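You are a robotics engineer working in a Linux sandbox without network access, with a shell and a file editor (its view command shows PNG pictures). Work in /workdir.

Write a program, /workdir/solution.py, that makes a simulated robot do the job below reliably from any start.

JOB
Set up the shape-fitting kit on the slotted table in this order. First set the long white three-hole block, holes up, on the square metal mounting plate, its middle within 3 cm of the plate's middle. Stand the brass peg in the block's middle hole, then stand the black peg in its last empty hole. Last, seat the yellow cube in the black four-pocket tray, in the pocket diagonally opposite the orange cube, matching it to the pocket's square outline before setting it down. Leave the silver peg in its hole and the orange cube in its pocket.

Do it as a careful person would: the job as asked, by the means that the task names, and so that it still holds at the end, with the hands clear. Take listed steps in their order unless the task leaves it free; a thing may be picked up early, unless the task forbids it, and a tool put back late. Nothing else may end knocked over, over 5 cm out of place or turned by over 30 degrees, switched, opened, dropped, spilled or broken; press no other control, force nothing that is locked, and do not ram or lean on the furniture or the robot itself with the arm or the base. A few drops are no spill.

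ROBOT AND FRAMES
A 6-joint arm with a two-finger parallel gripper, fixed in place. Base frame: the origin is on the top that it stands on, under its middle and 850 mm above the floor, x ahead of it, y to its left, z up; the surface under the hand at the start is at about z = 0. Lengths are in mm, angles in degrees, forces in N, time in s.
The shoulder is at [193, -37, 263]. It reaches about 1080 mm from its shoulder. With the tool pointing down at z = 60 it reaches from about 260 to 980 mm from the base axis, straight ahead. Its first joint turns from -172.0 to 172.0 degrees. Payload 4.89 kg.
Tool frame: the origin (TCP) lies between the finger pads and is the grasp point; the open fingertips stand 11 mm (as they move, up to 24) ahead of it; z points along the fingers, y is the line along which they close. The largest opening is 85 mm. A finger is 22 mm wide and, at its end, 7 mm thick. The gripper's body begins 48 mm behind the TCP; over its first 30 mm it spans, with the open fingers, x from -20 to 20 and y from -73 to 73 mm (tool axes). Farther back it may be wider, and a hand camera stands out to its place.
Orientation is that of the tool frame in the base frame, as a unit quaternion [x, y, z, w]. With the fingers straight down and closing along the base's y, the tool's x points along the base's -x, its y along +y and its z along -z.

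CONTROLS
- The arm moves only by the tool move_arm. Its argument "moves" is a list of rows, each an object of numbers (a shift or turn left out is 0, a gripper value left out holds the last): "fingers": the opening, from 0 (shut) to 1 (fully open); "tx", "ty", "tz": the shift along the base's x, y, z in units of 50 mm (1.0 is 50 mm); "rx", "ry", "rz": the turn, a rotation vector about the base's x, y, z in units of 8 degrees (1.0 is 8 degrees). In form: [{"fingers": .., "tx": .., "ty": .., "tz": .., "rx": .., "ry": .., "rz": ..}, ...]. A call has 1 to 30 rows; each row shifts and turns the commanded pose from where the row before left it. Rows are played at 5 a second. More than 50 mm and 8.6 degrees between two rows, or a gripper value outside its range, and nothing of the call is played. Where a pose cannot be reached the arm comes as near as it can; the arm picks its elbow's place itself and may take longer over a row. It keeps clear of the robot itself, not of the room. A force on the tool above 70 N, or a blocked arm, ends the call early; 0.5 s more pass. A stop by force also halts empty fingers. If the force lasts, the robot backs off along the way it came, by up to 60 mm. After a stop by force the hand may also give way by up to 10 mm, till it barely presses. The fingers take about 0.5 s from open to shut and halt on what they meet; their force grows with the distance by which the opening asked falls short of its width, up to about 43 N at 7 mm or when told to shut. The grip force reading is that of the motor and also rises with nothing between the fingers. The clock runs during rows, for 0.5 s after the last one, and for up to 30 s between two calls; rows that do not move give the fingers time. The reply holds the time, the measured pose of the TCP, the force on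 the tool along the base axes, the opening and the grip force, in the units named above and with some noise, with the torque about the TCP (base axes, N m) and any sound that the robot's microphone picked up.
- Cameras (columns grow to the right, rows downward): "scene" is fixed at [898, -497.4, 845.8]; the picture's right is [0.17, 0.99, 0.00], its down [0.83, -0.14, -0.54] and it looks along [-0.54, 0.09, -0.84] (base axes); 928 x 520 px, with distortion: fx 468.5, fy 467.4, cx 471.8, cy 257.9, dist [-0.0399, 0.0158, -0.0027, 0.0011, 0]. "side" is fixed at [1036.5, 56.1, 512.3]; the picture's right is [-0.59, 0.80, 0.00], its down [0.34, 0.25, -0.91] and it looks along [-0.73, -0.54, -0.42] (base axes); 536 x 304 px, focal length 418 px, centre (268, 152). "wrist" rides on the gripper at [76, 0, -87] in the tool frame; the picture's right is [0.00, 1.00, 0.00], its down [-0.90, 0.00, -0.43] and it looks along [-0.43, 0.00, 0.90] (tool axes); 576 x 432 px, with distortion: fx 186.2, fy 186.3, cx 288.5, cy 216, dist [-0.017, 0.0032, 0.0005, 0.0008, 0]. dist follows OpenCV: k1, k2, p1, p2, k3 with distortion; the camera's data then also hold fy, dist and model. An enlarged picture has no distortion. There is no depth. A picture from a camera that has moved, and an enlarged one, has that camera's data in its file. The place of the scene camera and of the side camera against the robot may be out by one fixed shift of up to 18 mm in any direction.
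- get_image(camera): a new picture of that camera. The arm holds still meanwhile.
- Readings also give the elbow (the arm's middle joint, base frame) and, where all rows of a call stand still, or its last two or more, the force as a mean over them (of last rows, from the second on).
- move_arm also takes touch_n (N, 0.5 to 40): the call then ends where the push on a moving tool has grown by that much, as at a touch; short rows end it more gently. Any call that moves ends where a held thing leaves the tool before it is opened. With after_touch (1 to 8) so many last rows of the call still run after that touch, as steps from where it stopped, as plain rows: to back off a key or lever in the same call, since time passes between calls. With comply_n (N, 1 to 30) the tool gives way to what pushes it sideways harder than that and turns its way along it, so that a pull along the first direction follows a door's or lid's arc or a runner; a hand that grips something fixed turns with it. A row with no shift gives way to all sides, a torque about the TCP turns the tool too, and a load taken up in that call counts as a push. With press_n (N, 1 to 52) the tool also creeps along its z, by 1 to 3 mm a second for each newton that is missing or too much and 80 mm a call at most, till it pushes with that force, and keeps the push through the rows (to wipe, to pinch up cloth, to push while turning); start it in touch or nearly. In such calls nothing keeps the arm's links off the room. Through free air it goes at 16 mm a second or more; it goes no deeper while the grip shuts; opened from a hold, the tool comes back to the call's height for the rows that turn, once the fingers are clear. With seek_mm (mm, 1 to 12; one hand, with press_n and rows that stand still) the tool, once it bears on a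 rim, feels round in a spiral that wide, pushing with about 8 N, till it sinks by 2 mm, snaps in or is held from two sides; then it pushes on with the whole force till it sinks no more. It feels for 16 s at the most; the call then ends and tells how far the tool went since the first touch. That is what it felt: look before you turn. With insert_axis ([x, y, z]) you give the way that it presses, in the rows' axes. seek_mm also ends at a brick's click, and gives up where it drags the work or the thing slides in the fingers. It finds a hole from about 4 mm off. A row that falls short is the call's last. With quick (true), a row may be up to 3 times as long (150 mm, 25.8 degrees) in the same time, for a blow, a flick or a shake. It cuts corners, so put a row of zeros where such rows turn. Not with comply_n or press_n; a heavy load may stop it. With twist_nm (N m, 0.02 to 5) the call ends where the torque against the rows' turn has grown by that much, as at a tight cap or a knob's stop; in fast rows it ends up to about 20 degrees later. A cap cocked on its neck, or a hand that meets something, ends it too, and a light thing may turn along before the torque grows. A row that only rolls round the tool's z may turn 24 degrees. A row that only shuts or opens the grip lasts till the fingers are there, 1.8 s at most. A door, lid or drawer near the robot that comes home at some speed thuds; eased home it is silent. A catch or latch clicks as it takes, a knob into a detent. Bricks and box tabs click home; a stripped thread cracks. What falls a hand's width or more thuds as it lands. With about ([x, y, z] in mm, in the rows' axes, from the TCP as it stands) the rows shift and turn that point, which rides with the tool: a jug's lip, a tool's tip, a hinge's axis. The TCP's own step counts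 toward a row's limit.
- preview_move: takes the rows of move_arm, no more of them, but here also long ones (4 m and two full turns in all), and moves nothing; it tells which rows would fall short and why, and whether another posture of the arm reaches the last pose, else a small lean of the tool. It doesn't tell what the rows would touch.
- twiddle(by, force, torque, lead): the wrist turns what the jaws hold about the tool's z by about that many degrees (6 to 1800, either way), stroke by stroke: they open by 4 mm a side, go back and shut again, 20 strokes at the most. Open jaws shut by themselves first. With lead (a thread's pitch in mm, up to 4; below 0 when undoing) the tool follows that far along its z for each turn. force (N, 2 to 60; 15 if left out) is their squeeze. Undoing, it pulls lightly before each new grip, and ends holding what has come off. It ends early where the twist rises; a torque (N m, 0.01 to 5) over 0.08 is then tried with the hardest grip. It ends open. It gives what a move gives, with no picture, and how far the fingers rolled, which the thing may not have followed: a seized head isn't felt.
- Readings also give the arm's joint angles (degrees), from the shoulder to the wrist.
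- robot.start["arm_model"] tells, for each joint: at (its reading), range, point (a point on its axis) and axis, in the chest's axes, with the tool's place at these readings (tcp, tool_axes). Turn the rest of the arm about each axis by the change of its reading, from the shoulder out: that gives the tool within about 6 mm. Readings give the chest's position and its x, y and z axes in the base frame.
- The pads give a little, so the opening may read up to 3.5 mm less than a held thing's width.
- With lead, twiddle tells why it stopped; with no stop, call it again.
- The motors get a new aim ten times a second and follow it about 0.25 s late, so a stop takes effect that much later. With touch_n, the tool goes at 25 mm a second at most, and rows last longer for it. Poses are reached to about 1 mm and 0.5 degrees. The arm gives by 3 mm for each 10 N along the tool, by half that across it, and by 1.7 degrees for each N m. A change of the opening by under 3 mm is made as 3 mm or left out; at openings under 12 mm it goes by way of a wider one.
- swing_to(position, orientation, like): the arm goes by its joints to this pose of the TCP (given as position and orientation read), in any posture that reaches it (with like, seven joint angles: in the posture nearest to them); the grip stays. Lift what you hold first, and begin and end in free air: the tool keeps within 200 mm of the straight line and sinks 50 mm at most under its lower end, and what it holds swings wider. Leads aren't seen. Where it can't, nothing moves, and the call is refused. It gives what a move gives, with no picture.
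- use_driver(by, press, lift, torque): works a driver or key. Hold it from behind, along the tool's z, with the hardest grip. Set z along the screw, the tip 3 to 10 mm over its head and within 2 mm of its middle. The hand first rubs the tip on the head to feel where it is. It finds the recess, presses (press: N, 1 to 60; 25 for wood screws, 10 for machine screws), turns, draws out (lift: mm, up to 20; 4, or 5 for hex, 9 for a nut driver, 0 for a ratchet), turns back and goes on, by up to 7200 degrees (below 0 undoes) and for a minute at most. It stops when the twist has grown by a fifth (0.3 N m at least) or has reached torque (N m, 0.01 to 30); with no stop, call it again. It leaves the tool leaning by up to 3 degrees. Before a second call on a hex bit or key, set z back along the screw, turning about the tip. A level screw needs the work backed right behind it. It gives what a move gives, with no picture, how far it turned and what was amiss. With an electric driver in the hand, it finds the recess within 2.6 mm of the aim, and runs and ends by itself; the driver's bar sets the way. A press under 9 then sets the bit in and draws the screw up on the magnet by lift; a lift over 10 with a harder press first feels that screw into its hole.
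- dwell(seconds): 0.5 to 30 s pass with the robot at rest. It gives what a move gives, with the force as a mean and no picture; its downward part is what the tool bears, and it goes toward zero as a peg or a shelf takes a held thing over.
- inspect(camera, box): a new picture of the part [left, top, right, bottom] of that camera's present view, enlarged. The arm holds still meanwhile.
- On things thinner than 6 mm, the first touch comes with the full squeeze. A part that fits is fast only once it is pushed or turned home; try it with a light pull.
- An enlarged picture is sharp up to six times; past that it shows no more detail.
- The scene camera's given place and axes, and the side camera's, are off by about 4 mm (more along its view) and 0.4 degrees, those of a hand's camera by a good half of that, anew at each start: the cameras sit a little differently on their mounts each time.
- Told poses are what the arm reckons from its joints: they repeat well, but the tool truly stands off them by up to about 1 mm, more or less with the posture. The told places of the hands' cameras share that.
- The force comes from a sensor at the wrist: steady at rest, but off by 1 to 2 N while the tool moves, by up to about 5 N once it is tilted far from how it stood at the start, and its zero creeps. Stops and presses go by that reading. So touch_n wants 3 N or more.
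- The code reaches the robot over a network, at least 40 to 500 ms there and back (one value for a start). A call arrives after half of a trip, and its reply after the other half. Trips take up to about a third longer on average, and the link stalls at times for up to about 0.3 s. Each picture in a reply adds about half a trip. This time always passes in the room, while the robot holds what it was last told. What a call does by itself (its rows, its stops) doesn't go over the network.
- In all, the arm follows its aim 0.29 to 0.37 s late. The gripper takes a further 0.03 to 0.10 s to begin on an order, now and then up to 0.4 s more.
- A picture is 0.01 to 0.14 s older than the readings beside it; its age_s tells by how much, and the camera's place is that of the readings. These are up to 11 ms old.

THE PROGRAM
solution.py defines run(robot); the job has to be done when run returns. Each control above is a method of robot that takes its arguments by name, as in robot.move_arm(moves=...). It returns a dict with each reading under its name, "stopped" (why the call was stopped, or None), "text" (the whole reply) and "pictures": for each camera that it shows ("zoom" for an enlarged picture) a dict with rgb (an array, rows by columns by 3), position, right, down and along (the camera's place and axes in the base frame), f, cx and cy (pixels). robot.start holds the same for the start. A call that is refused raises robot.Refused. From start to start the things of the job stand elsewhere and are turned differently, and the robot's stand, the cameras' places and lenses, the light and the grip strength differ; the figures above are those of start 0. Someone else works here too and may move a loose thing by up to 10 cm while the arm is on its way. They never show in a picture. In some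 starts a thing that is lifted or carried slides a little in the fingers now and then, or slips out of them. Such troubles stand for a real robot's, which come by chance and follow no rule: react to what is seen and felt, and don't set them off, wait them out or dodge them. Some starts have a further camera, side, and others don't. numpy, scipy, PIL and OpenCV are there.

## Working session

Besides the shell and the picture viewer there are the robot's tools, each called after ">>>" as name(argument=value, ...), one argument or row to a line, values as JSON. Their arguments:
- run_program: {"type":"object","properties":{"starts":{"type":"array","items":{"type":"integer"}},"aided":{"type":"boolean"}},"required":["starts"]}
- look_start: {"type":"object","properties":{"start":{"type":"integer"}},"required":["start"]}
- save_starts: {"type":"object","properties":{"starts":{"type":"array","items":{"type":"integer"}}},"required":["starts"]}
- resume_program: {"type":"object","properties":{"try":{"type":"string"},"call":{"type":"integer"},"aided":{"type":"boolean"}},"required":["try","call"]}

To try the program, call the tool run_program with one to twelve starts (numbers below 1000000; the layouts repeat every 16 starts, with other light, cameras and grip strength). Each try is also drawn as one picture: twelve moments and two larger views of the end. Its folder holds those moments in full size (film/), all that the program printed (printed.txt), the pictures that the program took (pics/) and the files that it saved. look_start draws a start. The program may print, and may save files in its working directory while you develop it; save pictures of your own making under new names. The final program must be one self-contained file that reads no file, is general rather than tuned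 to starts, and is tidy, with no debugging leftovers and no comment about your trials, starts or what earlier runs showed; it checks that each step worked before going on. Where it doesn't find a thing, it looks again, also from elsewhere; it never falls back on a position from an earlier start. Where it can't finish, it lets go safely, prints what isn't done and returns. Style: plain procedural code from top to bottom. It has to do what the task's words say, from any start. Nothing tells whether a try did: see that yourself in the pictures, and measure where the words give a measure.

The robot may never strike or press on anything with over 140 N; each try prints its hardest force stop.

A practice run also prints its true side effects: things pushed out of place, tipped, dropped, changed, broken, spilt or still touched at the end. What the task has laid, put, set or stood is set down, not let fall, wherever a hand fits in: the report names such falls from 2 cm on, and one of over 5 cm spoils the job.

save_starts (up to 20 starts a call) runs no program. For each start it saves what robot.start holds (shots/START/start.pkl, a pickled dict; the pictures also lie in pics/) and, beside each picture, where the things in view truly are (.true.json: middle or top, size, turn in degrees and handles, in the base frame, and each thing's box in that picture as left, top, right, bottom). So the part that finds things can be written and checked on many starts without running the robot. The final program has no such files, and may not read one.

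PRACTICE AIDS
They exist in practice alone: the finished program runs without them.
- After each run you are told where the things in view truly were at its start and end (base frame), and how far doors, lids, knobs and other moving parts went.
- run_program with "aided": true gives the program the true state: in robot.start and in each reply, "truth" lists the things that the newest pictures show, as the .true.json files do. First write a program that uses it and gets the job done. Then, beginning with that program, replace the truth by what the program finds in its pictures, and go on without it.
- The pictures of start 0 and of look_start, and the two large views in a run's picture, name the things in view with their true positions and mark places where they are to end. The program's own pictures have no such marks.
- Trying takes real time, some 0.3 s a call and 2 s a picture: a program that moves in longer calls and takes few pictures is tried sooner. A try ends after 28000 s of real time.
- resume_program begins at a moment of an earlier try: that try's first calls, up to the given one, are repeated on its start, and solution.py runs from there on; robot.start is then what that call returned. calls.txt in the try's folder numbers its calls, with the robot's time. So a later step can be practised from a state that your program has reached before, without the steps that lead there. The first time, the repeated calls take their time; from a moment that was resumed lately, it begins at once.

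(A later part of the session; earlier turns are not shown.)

>>> run_program(
  starts=[40003,40020,40037,40054,40071,40088,40105,40122,40139,40156,40173,40190],
)

```text
start 40003: the program ran to its end; ended at 371 s after 177 calls; force stops 0; side effects: none; picture: runs/032_start40003/film.png
truly, at the start (base frame, mm): peg block middle [586.0, 99.0, 15.0], turned 135.0 degrees; mounting plate top [542.0, -238.0, 15.0], turned 135.0 degrees; brass peg middle [371.0, 88.0, 30.0], turned 135.0 degrees; peg block's middle hole top [586.0, 99.0, 5.0], turned 135.0 degrees; plastic peg middle [486.0, 139.0, 30.0], turned -107.0 degrees; peg block's right hole top [555.0, 131.0, 5.0], turned 135.0 degrees; yellow cube middle [1033.0, -114.0, 25.0], turned -159.0 degrees; pallet's back right pocket top [733.0, -4.0, 4.0], turned 135.0 degrees; aluminium peg middle [618.0, 68.0, 35.0], turned 135.0 degrees; feeder power switch middle [539.0, 268.0, 115.0], turned to -12.0 degrees (shut -12.0, open 12.0); hopper lid middle [583.0, 340.0, 148.0], turned to -0.0 degrees (shut 0.0, open 110.0); socket screw middle [605.0, 320.0, 104.0], turned 140.0 degrees; cube pallet middle [774.0, -4.0, 9.0], turned 135.0 degrees; orange cube middle [816.0, -4.0, 29.0], turned 135.0 degrees; socket screw middle [560.0, 352.0, 104.0], turned 170.0 degrees; screw feeder middle [595.0, 353.0, 75.0], turned 135.0 degrees
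truly, at the end (base frame, mm): peg block middle [542.0, -238.0, 30.0], turned 135.0 degrees; mounting plate top [542.0, -238.0, 15.0], turned 135.0 degrees; brass peg middle [542.0, -238.0, 50.0], turned 105.0 degrees; peg block's middle hole top [542.0, -238.0, 20.0], turned 135.0 degrees; plastic peg middle [510.0, -206.0, 50.0], turned -152.0 degrees; peg block's right hole top [510.0, -206.0, 20.0], turned 135.0 degrees; yellow cube middle [732.0, -3.0, 29.0], turned -45.0 degrees; pallet's back right pocket top [733.0, -4.0, 4.0], turned 135.0 degrees; aluminium peg middle [573.0, -271.0, 50.0], turned 135.0 degrees; cube pallet middle [774.0, -4.0, 9.0], turned 135.0 degrees; red cube middle [725.0, -440.0, 25.0], turned 113.0 degrees; orange cube middle [816.0, -4.0, 29.0], turned 135.0 degrees
truly, parts that move: feeder power switch turns from -12 (shut) to 12 (open) degrees: -12 at the start, -12 to -12 on the way, -12 at the end; hopper lid turns from 0 (shut) to 110 (open) degrees: -0 at the start, -0 to -0 on the way, -0 at the end; emergency stop button slides from 0 (shut) to 5 (open) mm: 0 at the start, 0 to 0 on the way, 0 at the end
The block is in place.
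The brass peg is in place.
The black peg is in place.
The yellow cube is in place.
The kit is set up.

start 40020: the program ran to its end; ended at 336 s after 191 calls; force stops 0; side effects: none; picture: runs/032_start40020/film.png
truly, at the start (base frame, mm): peg block middle [541.0, -150.0, 15.0], turned 0.0 degrees; mounting plate top [348.0, -215.0, 15.0], turned 0.0 degrees; brass peg middle [700.0, -325.0, 30.0], turned 0.0 degrees; peg block's middle hole top [541.0, -150.0, 5.0], turned 0.0 degrees; plastic peg middle [758.0, -439.0, 30.0], turned -18.0 degrees; peg block's right hole top [586.0, -150.0, 5.0], turned 0.0 degrees; yellow cube middle [77.0, -714.0, 25.0], turned 23.0 degrees; pallet's back right pocket top [379.0, -516.0, 4.0], turned 0.0 degrees; aluminium peg middle [496.0, -150.0, 35.0], turned 0.0 degrees
truly, at the end (base frame, mm): peg block middle [349.0, -215.0, 30.0], turned 0.0 degrees; mounting plate top [348.0, -215.0, 15.0], turned 0.0 degrees; brass peg middle [349.0, -215.0, 50.0], turned -135.0 degrees; peg block's middle hole top [349.0, -215.0, 20.0], turned 0.0 degrees; plastic peg middle [395.0, -214.0, 50.0], turned -153.0 degrees; peg block's right hole top [394.0, -215.0, 20.0], turned 0.0 degrees; yellow cube middle [379.0, -516.0, 29.0], turned 0.0 degrees; pallet's back right pocket top [380.0, -516.0, 4.0], turned 0.0 degrees; aluminium peg middle [304.0, -215.0, 50.0], turned 0.0 degrees; red cube middle [76.0, -202.0, 25.0], turned -22.0 degrees
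truly, parts that move: feeder power switch turns from -12 (shut) to 12 (open) degrees: -12 at the start, -12 to -12 on the way, -12 at the end; hopper lid turns from 0 (shut) to 110 (open) degrees: -0 at the start, -0 to -0 on the way, -0 at the end; emergency stop button slides from 0 (shut) to 5 (open) mm: 0 at the start, 0 to 0 on the way, 0 at the end; pendant power button slides from 0 (shut) to 2 (open) mm: -0 at the start, -0 to -0 on the way, -0 at the end; upper table drawer slides from 0 (shut) to 360 (open) mm: 0 at the start, 0 to 0 on the way, 0 at the end
The block is in place.
The brass peg is in place.
The black peg is in place.
The yellow cube is in place.
The kit is set up.

start 40037: the program ran to its end; ended at 371 s after 221 calls; force stops 0; side effects: none; picture: runs/032_start40037/film.png
truly, at the start (base frame, mm): peg block middle [351.0, -475.0, 15.0], turned 90.0 degrees; mounting plate top [215.0, -551.0, 15.0], turned 90.0 degrees; brass peg middle [325.0, -200.0, 30.0], turned 90.0 degrees; peg block's middle hole top [351.0, -475.0, 5.0], turned 90.0 degrees; plastic peg middle [440.0, -357.0, 30.0], turned 164.0 degrees; peg block's right hole top [351.0, -430.0, 5.0], turned 90.0 degrees; yellow cube middle [439.0, -765.0, 25.0], turned -58.0 degrees; pallet's back right pocket top [516.0, -520.0, 4.0], turned 90.0 degrees; aluminium peg middle [351.0, -520.0, 35.0], turned 90.0 degrees; cube pallet middle [545.0, -550.0, 9.0], turned 90.0 degrees; orange cube middle [575.0, -579.0, 29.0], turned 90.0 degrees; feeder power switch middle [571.0, -191.0, 115.0], turned to -12.0 degrees (shut -12.0, open 12.0); socket screw middle [610.0, -176.0, 104.0], turned 173.0 degrees; socket screw middle [654.0, -201.0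, 104.0], turned 95.0 degrees; hopper lid middle [653.0, -171.0, 148.0], turned to -0.0 degrees (shut 0.0, open 110.0)
truly, at the end (base frame, mm): peg block middle [215.0, -551.0, 30.0], turned 90.0 degrees; mounting plate top [215.0, -551.0, 15.0], turned 90.0 degrees; brass peg middle [215.0, -551.0, 50.0], turned 60.0 degrees; peg block's middle hole top [215.0, -551.0, 20.0], turned 90.0 degrees; plastic peg middle [215.0, -506.0, 50.0], turned 130.0 degrees; peg block's right hole top [215.0, -506.0, 20.0], turned 90.0 degrees; yellow cube middle [516.0, -521.0, 29.0], turned -90.0 degrees; pallet's back right pocket top [516.0, -520.0, 4.0], turned 90.0 degrees; aluminium peg middle [216.0, -596.0, 50.0], turned 90.0 degrees; cube pallet middle [545.0, -550.0, 9.0], turned 90.0 degrees; red cube middle [202.0, -824.0, 25.0], turned 68.0 degrees; orange cube middle [575.0, -579.0, 29.0], turned 90.0 degrees
truly, parts that move: feeder power switch turns from -12 (shut) to 12 (open) degrees: -12 at the start, -12 to -12 on the way, -12 at the end; hopper lid turns from 0 (shut) to 110 (open) degrees: -0 at the start, -0 to -0 on the way, -0 at the end
The block is in place.
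The brass peg is in place.
Trouble: the black peg slipped out of the fingers.
The black peg is in place.
The yellow cube is in place.
The kit is set up.

start 40054: the program ran to its end; ended at 358 s after 204 calls; force stops 0; side effects: none; picture: runs/032_start40054/film.png
truly, at the start (base frame, mm): peg block middle [552.0, -229.0, 15.0], turned 0.0 degrees; mounting plate top [248.0, -215.0, 15.0], turned 0.0 degrees; brass peg middle [600.0, -325.0, 30.0], turned 0.0 degrees; peg block's middle hole top [552.0, -229.0, 5.0], turned 0.0 degrees; plastic peg middle [399.0, -454.0, 30.0], turned 62.0 degrees; peg block's right hole top [597.0, -229.0, 5.0], turned 0.0 degrees; yellow cube middle [199.0, -684.0, 25.0], turned -101.0 degrees; pallet's back right pocket top [279.0, -516.0, 4.0], turned 0.0 degrees; aluminium peg middle [507.0, -229.0, 35.0], turned 0.0 degrees; feeder power switch middle [608.0, -571.0, 115.0], turned to -12.0 degrees (shut -12.0, open 12.0)
truly, at the end (base frame, mm): peg block middle [249.0, -215.0, 30.0], turned 0.0 degrees; mounting plate top [248.0, -215.0, 15.0], turned 0.0 degrees; brass peg middle [249.0, -216.0, 50.0], turned -150.0 degrees; peg block's middle hole top [249.0, -215.0, 20.0], turned 0.0 degrees; plastic peg middle [294.0, -216.0, 50.0], turned -59.0 degrees; peg block's right hole top [294.0, -215.0, 20.0], turned 0.0 degrees; yellow cube middle [280.0, -516.0, 29.0], turned -90.0 degrees; pallet's back right pocket top [280.0, -516.0, 4.0], turned 0.0 degrees; aluminium peg middle [204.0, -215.0, 50.0], turned 0.0 degrees; red cube middle [-24.0, -202.0, 25.0], turned -22.0 degrees
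truly, parts that move: feeder power switch turns from -12 (shut) to 12 (open) degrees: -12 at the start, -12 to -12 on the way, -12 at the end; hopper lid turns from 0 (shut) to 110 (open) degrees: -0 at the start, -0 to -0 on the way, -0 at the end; emergency stop button slides from 0 (shut) to 5 (open) mm: 0 at the start, 0 to 0 on the way, 0 at the end; pendant power button slides from 0 (shut) to 2 (open) mm: -0 at the start, -0 to -0 on the way, -0 at the end
The block is in place.
Trouble: the brass peg slipped out of the fingers.
The brass peg is in place.
The black peg is in place.
The yellow cube is in place.
The kit is set up.

start 40071: the program ran to its end; ended at 389 s after 176 calls; force stops 0; side effects: none; picture: runs/032_start40071/film.png
truly, at the start (base frame, mm): peg block middle [378.0, -403.0, 15.0], turned 90.0 degrees; mounting plate top [215.0, -551.0, 15.0], turned 90.0 degrees; brass peg middle [325.0, -200.0, 30.0], turned 90.0 degrees; peg block's middle hole top [378.0, -403.0, 5.0], turned 90.0 degrees; plastic peg middle [450.0, -116.0, 30.0], turned -156.0 degrees; peg block's right hole top [378.0, -358.0, 5.0], turned 90.0 degrees; yellow cube middle [761.0, -715.0, 25.0], turned 124.0 degrees; pallet's back right pocket top [516.0, -520.0, 4.0], turned 90.0 degrees; hopper lid middle [653.0, -171.0, 148.0], turned to -0.0 degrees (shut 0.0, open 110.0); feeder power switch middle [571.0, -191.0, 115.0], turned to -12.0 degrees (shut -12.0, open 12.0); socket screw middle [610.0, -176.0, 104.0], turned 173.0 degrees; socket screw middle [645.0, -147.0, 104.0], turned 125.0 degrees; socket screw middle [654.0, -201.0, 104.0], turned 95.0 degrees; screw feeder middle [670.0, -171.0, 75.0], turned 90.0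 degrees; feeder plug middle [702.0, -60.0, 29.0], turned 90.0 degrees; feeder cord middle [555.0, -70.0, 14.0]
truly, at the end (base frame, mm): peg block middle [215.0, -552.0, 30.0], turned 90.0 degrees; mounting plate top [215.0, -551.0, 15.0], turned 90.0 degrees; brass peg middle [216.0, -552.0, 50.0], turned 60.0 degrees; peg block's middle hole top [215.0, -552.0, 20.0], turned 90.0 degrees; plastic peg middle [215.0, -508.0, 50.0], turned 144.0 degrees; peg block's right hole top [215.0, -507.0, 20.0], turned 90.0 degrees; yellow cube middle [516.0, -520.0, 29.0], turned 90.0 degrees; pallet's back right pocket top [516.0, -520.0, 4.0], turned 90.0 degrees; aluminium peg middle [215.0, -597.0, 50.0], turned 90.0 degrees; cube pallet middle [545.0, -550.0, 9.0], turned 90.0 degrees; red cube middle [202.0, -824.0, 25.0], turned 68.0 degrees; orange cube middle [575.0, -579.0, 29.0], turned 90.0 degrees
truly, parts that move: hopper lid turns from 0 (shut) to 110 (open) degrees: -0 at the start, -0 to -0 on the way, -0 at the end; feeder power switch turns from -12 (shut) to 12 (open) degrees: -12 at the start, -12 to -12 on the way, -12 at the end; pendant power button slides from 0 (shut) to 2 (open) mm: -0 at the start, -0 to -0 on the way, -0 at the end; emergency stop button slides from 0 (shut) to 5 (open) mm: 0 at the start, 0 to 0 on the way, 0 at the end
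The block is in place.
The brass peg is in place.
The black peg is in place.
The yellow cube is in place.
The kit is set up.

start 40088: the program ran to its end; ended at 351 s after 177 calls; force stops 0; side effects: none; picture: runs/032_start40088/film.png
truly, at the start (base frame, mm): peg block middle [337.0, -231.0, 15.0], turned 90.0 degrees; mounting plate top [165.0, -552.0, 15.0], turned 90.0 degrees; brass peg middle [275.0, -200.0, 30.0], turned 90.0 degrees; peg block's middle hole top [337.0, -231.0, 5.0], turned 90.0 degrees; plastic peg middle [597.0, -476.0, 30.0], turned 131.0 degrees; peg block's right hole top [337.0, -186.0, 5.0], turned 90.0 degrees; yellow cube middle [625.0, -584.0, 25.0], turned 102.0 degrees; pallet's back right pocket top [466.0, -521.0, 4.0], turned 90.0 degrees; aluminium peg middle [337.0, -276.0, 35.0], turned 90.0 degrees; cube pallet middle [495.0, -550.0, 9.0], turned 90.0 degrees; orange cube middle [525.0, -580.0, 29.0], turned 90.0 degrees; red cube middle [152.0, -824.0, 25.0], turned 68.0 degrees
truly, at the end (base frame, mm): peg block middle [164.0, -552.0, 30.0], turned 90.0 degrees; mounting plate top [165.0, -552.0, 15.0], turned 90.0 degrees; brass peg middle [164.0, -552.0, 50.0], turned 76.0 degrees; peg block's middle hole top [164.0, -552.0, 20.0], turned 90.0 degrees; plastic peg middle [164.0, -507.0, 50.0], turned 86.0 degrees; peg block's right hole top [164.0, -507.0, 20.0], turned 90.0 degrees; yellow cube middle [465.0, -521.0, 29.0], turned 90.0 degrees; pallet's back right pocket top [465.0, -521.0, 4.0], turned 90.0 degrees; aluminium peg middle [164.0, -597.0, 50.0], turned 90.0 degrees; red cube middle [152.0, -824.0, 25.0], turned 68.0 degrees; cube pallet middle [495.0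, -550.0, 9.0], turned 90.0 degrees; orange cube middle [525.0, -580.0, 29.0], turned 90.0 degrees
truly, parts that move: feeder power switch turns from -12 (shut) to 12 (open) degrees: -12 at the start, -12 to -12 on the way, -12 at the end; hopper lid turns from 0 (shut) to 110 (open) degrees: -0 at the start, -0 to -0 on the way, -0 at the end; emergency stop button slides from 0 (shut) to 5 (open) mm: 0 at the start, 0 to 0 on the way, 0 at the end
The block is in place.
The brass peg is in place.
The black peg is in place.
The yellow cube is in place.
The kit is set up.

start 40105: the program ran to its end; ended at 342 s after 179 calls; force stops 0; side effects: none; picture: runs/032_start40105/film.png
truly, at the start (base frame, mm): peg block middle [463.0, -171.0, 15.0], turned 0.0 degrees; mounting plate top [248.0, -215.0, 15.0], turned 0.0 degrees; brass peg middle [600.0, -325.0, 30.0], turned 0.0 degrees; peg block's middle hole top [463.0, -171.0, 5.0], turned 0.0 degrees; plastic peg middle [653.0, -459.0, 30.0], turned 74.0 degrees; peg block's right hole top [508.0, -171.0, 5.0], turned 0.0 degrees; yellow cube middle [68.0, -861.0, 25.0], turned -138.0 degrees; pallet's back right pocket top [279.0, -516.0, 4.0], turned 0.0 degrees; orange cube middle [220.0, -575.0, 29.0], turned 0.0 degrees; cube pallet middle [250.0, -545.0, 9.0], turned 0.0 degrees; blue cube middle [-49.0, -575.0, 25.0], turned 3.0 degrees; red cube middle [-24.0, -202.0, 25.0], turned -22.0 degrees
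truly, at the end (base frame, mm): peg block middle [248.0, -215.0, 30.0], turned 1.0 degrees; mounting plate top [248.0, -215.0, 15.0], turned 0.0 degrees; brass peg middle [249.0, -215.0, 50.0], turned -134.0 degrees; peg block's middle hole top [248.0, -215.0, 20.0], turned 1.0 degrees; plastic peg middle [293.0, -215.0, 50.0], turned -60.0 degrees; peg block's right hole top [293.0, -215.0, 20.0], turned 1.0 degrees; yellow cube middle [280.0, -516.0, 29.0], turned -90.0 degrees; pallet's back right pocket top [279.0, -516.0, 4.0], turned 0.0 degrees; aluminium peg middle [203.0, -215.0, 50.0], turned 1.0 degrees; red cube middle [-24.0, -202.0, 25.0], turned -22.0 degrees
truly, parts that move: feeder power switch turns from -12 (shut) to 12 (open) degrees: -12 at the start, -12 to -12 on the way, -12 at the end; hopper lid turns from 0 (shut) to 110 (open) degrees: -0 at the start, -0 to -0 on the way, -0 at the end; pendant power button slides from 0 (shut) to 2 (open) mm: -0 at the start, -0 to -0 on the way, -0 at the end; emergency stop button slides from 0 (shut) to 5 (open) mm: 0 at the start, 0 to 0 on the way, 0 at the end
The block is in place.
The brass peg is in place.
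The black peg is in place.
The yellow cube is in place.
The kit is set up.

start 40122: the program ran to its end; ended at 497 s after 285 calls; force stops 0; side effects: none; picture: runs/032_start40122/film.png
truly, at the start (base frame, mm): peg block middle [804.0, 171.0, 15.0], turned 45.0 degrees; mounting plate top [398.0, 95.0, 15.0], turned 45.0 degrees; brass peg middle [725.0, 265.0, 30.0], turned 45.0 degrees; peg block's middle hole top [804.0, 171.0, 5.0], turned 45.0 degrees; plastic peg middle [958.0, -107.0, 30.0], turned -1.0 degrees; peg block's right hole top [836.0, 202.0, 5.0], turned 45.0 degrees; yellow cube middle [518.0, -562.0, 25.0], turned 6.0 degrees; pallet's back right pocket top [633.0, -96.0, 4.0], turned 45.0 degrees; aluminium peg middle [772.0, 139.0, 35.0], turned 45.0 degrees; feeder power switch middle [904.0, 98.0, 115.0], turned to -12.0 degrees (shut -12.0, open 12.0)
truly, at the end (base frame, mm): peg block middle [398.0, 94.0, 30.0], turned 44.0 degrees; mounting plate top [398.0, 95.0, 15.0], turned 45.0 degrees; brass peg middle [398.0, 94.0, 50.0], turned -29.0 degrees; peg block's middle hole top [398.0, 94.0, 20.0], turned 44.0 degrees; plastic peg middle [430.0, 125.0, 50.0], turned 107.0 degrees; peg block's right hole top [430.0, 126.0, 20.0], turned 44.0 degrees; yellow cube middle [633.0, -96.0, 29.0], turned 45.0 degrees; pallet's back right pocket top [633.0, -96.0, 4.0], turned 45.0 degrees; aluminium peg middle [366.0, 63.0, 50.0], turned 44.0 degrees; red cube middle [196.0, -89.0, 25.0], turned 23.0 degrees
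truly, parts that move: feeder power switch turns from -12 (shut) to 12 (open) degrees: -12 at the start, -12 to -12 on the way, -12 at the end; hopper lid turns from 0 (shut) to 110 (open) degrees: -0 at the start, -0 to -0 on the way, -0 at the end; pendant power button slides from 0 (shut) to 2 (open) mm: -0 at the start, -0 to -0 on the way, -0 at the end; emergency stop button slides from 0 (shut) to 5 (open) mm: 0 at the start, 0 to 0 on the way, 0 at the end
The block is in place.
Trouble: the brass peg slipped out of the fingers.
The brass peg was put down, to be taken afresh.
The brass peg is in place.
Trouble: the black peg slipped out of the fingers.
The black peg is in place.
The yellow cube is in place.
The kit is set up.

start 40139: the program ran to its end; ended at 381 s after 210 calls; force stops 0; side effects: none; picture: runs/032_start40139/film.png
truly, at the start (base frame, mm): peg block middle [229.0, -272.0, 15.0], turned 90.0 degrees; mounting plate top [215.0, -551.0, 15.0], turned 90.0 degrees; brass peg middle [325.0, -200.0, 30.0], turned 90.0 degrees; peg block's middle hole top [229.0, -272.0, 5.0], turned 90.0 degrees; plastic peg middle [308.0, -326.0, 30.0], turned 179.0 degrees; peg block's right hole top [229.0, -227.0, 5.0], turned 90.0 degrees; yellow cube middle [604.0, -753.0, 25.0], turned 93.0 degrees; pallet's back right pocket top [516.0, -520.0, 4.0], turned 90.0 degrees; feeder power switch middle [571.0, -191.0, 115.0], turned to -12.0 degrees (shut -12.0, open 12.0); hopper lid middle [653.0, -171.0, 148.0], turned to -0.0 degrees (shut 0.0, open 110.0); socket screw middle [610.0, -176.0, 104.0], turned 173.0 degrees; socket screw middle [645.0, -147.0, 104.0], turned 125.0 degrees; socket screw middle [654.0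, -201.0, 104.0], turned 95.0 degrees; screw feeder middle [670.0, -171.0, 75.0], turned 90.0 degrees; feeder cord middle [555.0, -70.0, 14.0]; feeder plug middle [702.0, -60.0, 29.0], turned 90.0 degrees
truly, at the end (base frame, mm): peg block middle [216.0, -551.0, 30.0], turned 88.0 degrees; mounting plate top [215.0, -551.0, 15.0], turned 90.0 degrees; brass peg middle [216.0, -552.0, 50.0], turned 59.0 degrees; peg block's middle hole top [216.0, -551.0, 20.0], turned 88.0 degrees; plastic peg middle [217.0, -506.0, 50.0], turned 162.0 degrees; peg block's right hole top [218.0, -506.0, 20.0], turned 88.0 degrees; yellow cube middle [515.0, -520.0, 29.0], turned 90.0 degrees; pallet's back right pocket top [516.0, -520.0, 4.0], turned 90.0 degrees; aluminium peg middle [215.0, -596.0, 50.0], turned 96.0 degrees; cube pallet middle [545.0, -550.0, 9.0], turned 90.0 degrees; red cube middle [202.0, -824.0, 25.0], turned 68.0 degrees; orange cube middle [575.0, -579.0, 29.0], turned 90.0 degrees
truly, parts that move: feeder power switch turns from -12 (shut) to 12 (open) degrees: -12 at the start, -12 to -12 on the way, -12 at the end; hopper lid turns from 0 (shut) to 110 (open) degrees: -0 at the start, -0 to -0 on the way, -0 at the end; emergency stop button slides from 0 (shut) to 5 (open) mm: 0 at the start, 0 to 0 on the way, 0 at the end
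Trouble: the block slipped out of the fingers.
The block is in place.
The brass peg is in place.
The black peg is in place.
The yellow cube is in place.
The kit is set up.

start 40156: the program ran to its end; ended at 393 s after 189 calls; force stops 0; side effects: none; picture: runs/032_start40156/film.png
truly, at the start (base frame, mm): peg block middle [558.0, -348.0, 15.0], turned 0.0 degrees; mounting plate top [348.0, -215.0, 15.0], turned 0.0 degrees; brass peg middle [700.0, -325.0, 30.0], turned 0.0 degrees; peg block's middle hole top [558.0, -348.0, 5.0], turned 0.0 degrees; plastic peg middle [485.0, -597.0, 30.0], turned -159.0 degrees; peg block's right hole top [603.0, -348.0, 5.0], turned 0.0 degrees; yellow cube middle [62.0, -663.0, 25.0], turned 75.0 degrees; pallet's back right pocket top [379.0, -516.0, 4.0], turned 0.0 degrees; orange cube middle [320.0, -575.0, 29.0], turned 0.0 degrees; cube pallet middle [350.0, -545.0, 9.0], turned 0.0 degrees; aluminium peg middle [513.0, -348.0, 35.0], turned 0.0 degrees; blue cube middle [51.0, -575.0, 25.0], turned 3.0 degrees; red cube middle [76.0, -202.0, 25.0], turned -22.0 degrees
truly, at the end (base frame, mm): peg block middle [349.0, -214.0, 30.0], turned 0.0 degrees; mounting plate top [348.0, -215.0, 15.0], turned 0.0 degrees; brass peg middle [348.0, -215.0, 50.0], turned -135.0 degrees; peg block's middle hole top [349.0, -214.0, 20.0], turned 0.0 degrees; plastic peg middle [394.0, -215.0, 50.0], turned 80.0 degrees; peg block's right hole top [394.0, -214.0, 20.0], turned 0.0 degrees; yellow cube middle [380.0, -516.0, 29.0], turned 90.0 degrees; pallet's back right pocket top [379.0, -516.0, 4.0], turned 0.0 degrees; aluminium peg middle [304.0, -214.0, 50.0], turned 0.0 degrees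; red cube middle [76.0, -202.0, 25.0], turned -22.0 degrees
truly, parts that move: feeder power switch turns from -12 (shut) to 12 (open) degrees: -12 at the start, -12 to -12 on the way, -12 at the end; hopper lid turns from 0 (shut) to 110 (open) degrees: -0 at the start, -0 to -0 on the way, -0 at the end; emergency stop button slides from 0 (shut) to 5 (open) mm: 0 at the start, 0 to 0 on the way, 0 at the end; pendant power button slides from 0 (shut) to 2 (open) mm: -0 at the start, -0 to -0 on the way, -0 at the end
The block is in place.
The brass peg is in place.
The black peg is in place.
The yellow cube is in place.
The kit is set up.

start 40173: the program ran to its end; ended at 332 s after 183 calls; force stops 0; side effects: none; picture: runs/032_start40173/film.png
truly, at the start (base frame, mm): peg block middle [433.0, -145.0, 15.0], turned 90.0 degrees; mounting plate top [215.0, -502.0, 15.0], turned 90.0 degrees; brass peg middle [325.0, -150.0, 30.0], turned 90.0 degrees; peg block's middle hole top [433.0, -145.0, 5.0], turned 90.0 degrees; plastic peg middle [497.0, -175.0, 30.0], turned -127.0 degrees; peg block's right hole top [433.0, -100.0, 5.0], turned 90.0 degrees; yellow cube middle [710.0, -570.0, 25.0], turned -135.0 degrees; pallet's back right pocket top [516.0, -471.0, 4.0], turned 90.0 degrees; feeder power switch middle [571.0, -142.0, 115.0], turned to -12.0 degrees (shut -12.0, open 12.0); aluminium peg middle [433.0, -190.0, 35.0], turned 90.0 degrees; hopper lid middle [653.0, -122.0, 148.0], turned to -0.0 degrees (shut 0.0, open 110.0); socket screw middle [654.0, -151.0, 104.0], turned 95.0 degrees; screw feeder middle [670.0, -122.0, 75.0], turned 90.0 degrees; feeder cord middle [555.0, -20.0, 14.0]; cube pallet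 middle [545.0, -500.0, 9.0], turned 90.0 degrees; orange cube middle [575.0, -530.0, 29.0], turned 90.0 degrees
truly, at the end (base frame, mm): peg block middle [214.0, -501.0, 30.0], turned 90.0 degrees; mounting plate top [215.0, -502.0, 15.0], turned 90.0 degrees; brass peg middle [213.0, -501.0, 50.0], turned 62.0 degrees; peg block's middle hole top [214.0, -501.0, 20.0], turned 90.0 degrees; plastic peg middle [214.0, -457.0, 50.0], turned 143.0 degrees; peg block's right hole top [214.0, -456.0, 20.0], turned 90.0 degrees; yellow cube middle [515.0, -470.0, 29.0], turned -180.0 degrees; pallet's back right pocket top [516.0, -471.0, 4.0], turned 90.0 degrees; aluminium peg middle [214.0, -546.0, 50.0], turned 90.0 degrees; cube pallet middle [545.0, -500.0, 9.0], turned 90.0 degrees; red cube middle [202.0, -774.0, 25.0], turned 68.0 degrees; orange cube middle [575.0, -530.0, 29.0], turned 90.0 degrees
truly, parts that move: feeder power switch turns from -12 (shut) to 12 (open) degrees: -12 at the start, -12 to -12 on the way, -12 at the end; hopper lid turns from 0 (shut) to 110 (open) degrees: -0 at the start, -0 to -0 on the way, -0 at the end; emergency stop button slides from 0 (shut) to 5 (open) mm: 0 at the start, 0 to 0 on the way, 0 at the end
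The block is in place.
The brass peg is in place.
The black peg is in place.
The yellow cube is in place.
The kit is set up.

start 40190: the program ran to its end; ended at 320 s after 189 calls; force stops 0; side effects: none; picture: runs/032_start40190/film.png
truly, at the start (base frame, mm): peg block middle [350.0, -391.0, 15.0], turned 90.0 degrees; mounting plate top [215.0, -551.0, 15.0], turned 90.0 degrees; brass peg middle [325.0, -200.0, 30.0], turned 90.0 degrees; peg block's middle hole top [350.0, -391.0, 5.0], turned 90.0 degrees; plastic peg middle [508.0, -193.0, 30.0], turned -125.0 degrees; peg block's right hole top [350.0, -346.0, 5.0], turned 90.0 degrees; yellow cube middle [471.0, -650.0, 25.0], turned 90.0 degrees; pallet's back right pocket top [516.0, -520.0, 4.0], turned 90.0 degrees; aluminium peg middle [351.0, -436.0, 35.0], turned 90.0 degrees; red cube middle [202.0, -824.0, 25.0], turned 68.0 degrees
truly, at the end (base frame, mm): peg block middle [215.0, -551.0, 30.0], turned 90.0 degrees; mounting plate top [215.0, -551.0, 15.0], turned 90.0 degrees; brass peg middle [216.0, -551.0, 50.0], turned 60.0 degrees; peg block's middle hole top [215.0, -551.0, 20.0], turned 90.0 degrees; plastic peg middle [215.0, -506.0, 50.0], turned 145.0 degrees; peg block's right hole top [215.0, -506.0, 20.0], turned 90.0 degrees; yellow cube middle [516.0, -520.0, 29.0], turned 90.0 degrees; pallet's back right pocket top [516.0, -520.0, 4.0], turned 90.0 degrees; aluminium peg middle [216.0, -596.0, 50.0], turned 90.0 degrees; cube pallet middle [545.0, -550.0, 9.0], turned 90.0 degrees; red cube middle [202.0, -824.0, 25.0], turned 68.0 degrees; orange cube middle [575.0, -579.0, 29.0], turned 90.0 degrees
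truly, parts that move: feeder power switch turns from -12 (shut) to 12 (open) degrees: -12 at the start, -12 to -12 on the way, -12 at the end; hopper lid turns from 0 (shut) to 110 (open) degrees: -0 at the start, -0 to -0 on the way, -0 at the end
The block is in place.
The brass peg is in place.
The black peg is in place.
The yellow cube is in place.
The kit is set up.
```

```bash
cd /workdir; cmp solution.py cand_v8.py && cmp solution.py runs/032_start40190/solution.py && echo same; grep -nE "open\(|pickle|truth|import |print\(|dev hook|start [0-9]" solution.py; awk 'length>120' solution.py | wc -l; cat runs/031_start*/printed.txt runs/032_start*/printed.txt | sort | uniq -c; grep -l slipped runs/03[12]_start*/printed.txt | wc -l
```

```text
same
7:import cv2
8:import numpy as np
9:from scipy.fft import irfft2, next_fast_len, rfft2
10:from scipy.spatial.transform import Rotation
1200:        print(f"The {name} was put down, to be taken afresh.")
1204:    print(f"The {name} is {'in place' if in_seat(state, name) else 'not in place yet'}.")
1237:            print(f"Trouble: {trouble}.")
1244:        print(f"Trouble: {trouble}.")
1245:    print("The kit is set up." if checked else f"Not done: {', '.join(undone(state)) or 'the last check'}.")
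0
     24 The black peg is in place.
     24 The block is in place.
     24 The brass peg is in place.
      1 The brass peg was put down, to be taken afresh.
     24 The kit is set up.
     24 The yellow cube is in place.
      2 Trouble: the black peg slipped out of the fingers.
      4 Trouble: the block slipped out of the fingers.
      3 Trouble: the brass peg slipped out of the fingers.
6
```

View /workdir/runs/032_start40122/film.png

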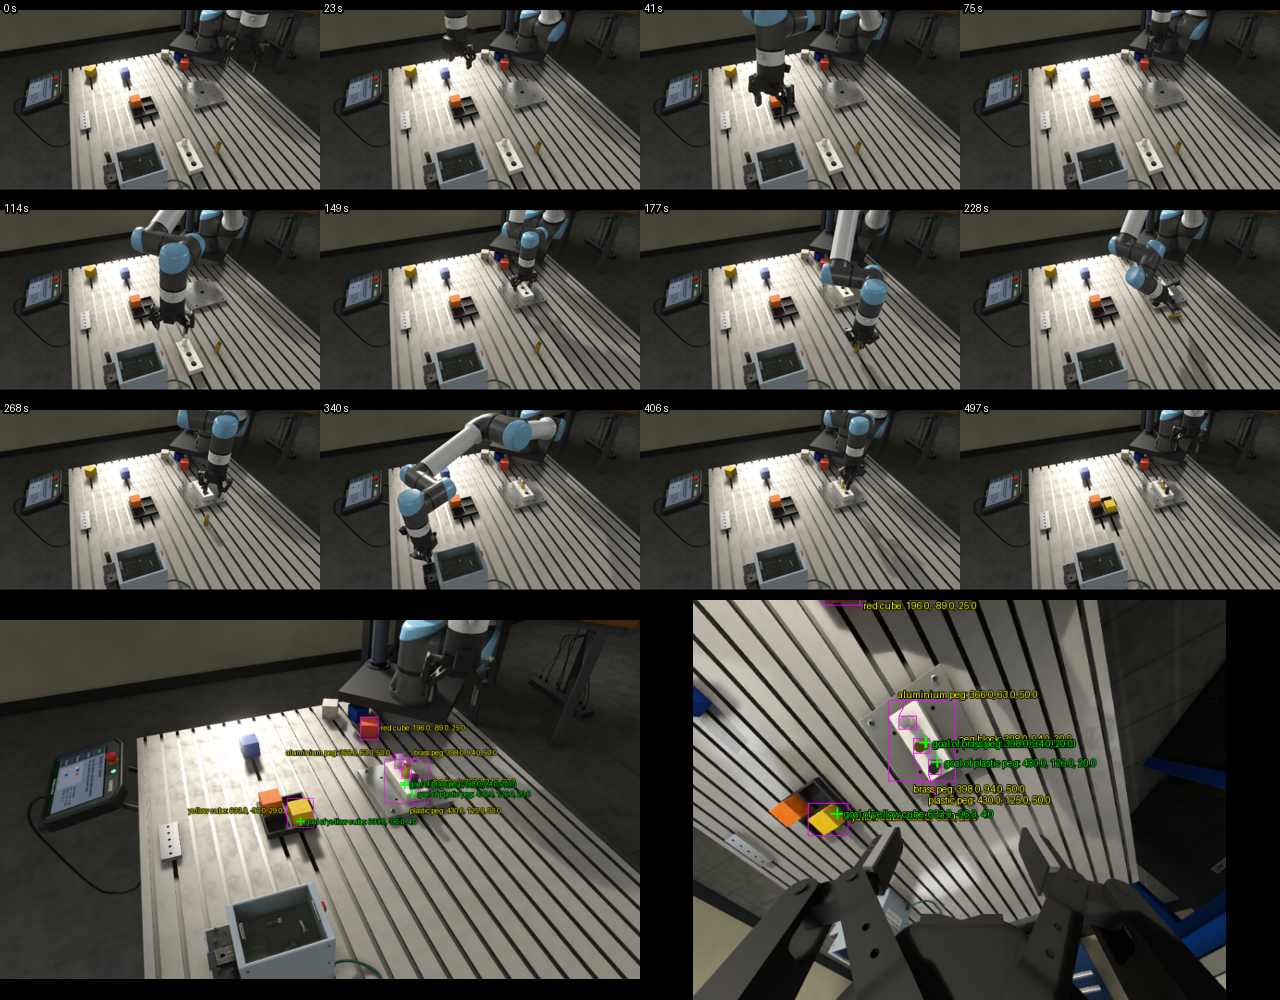

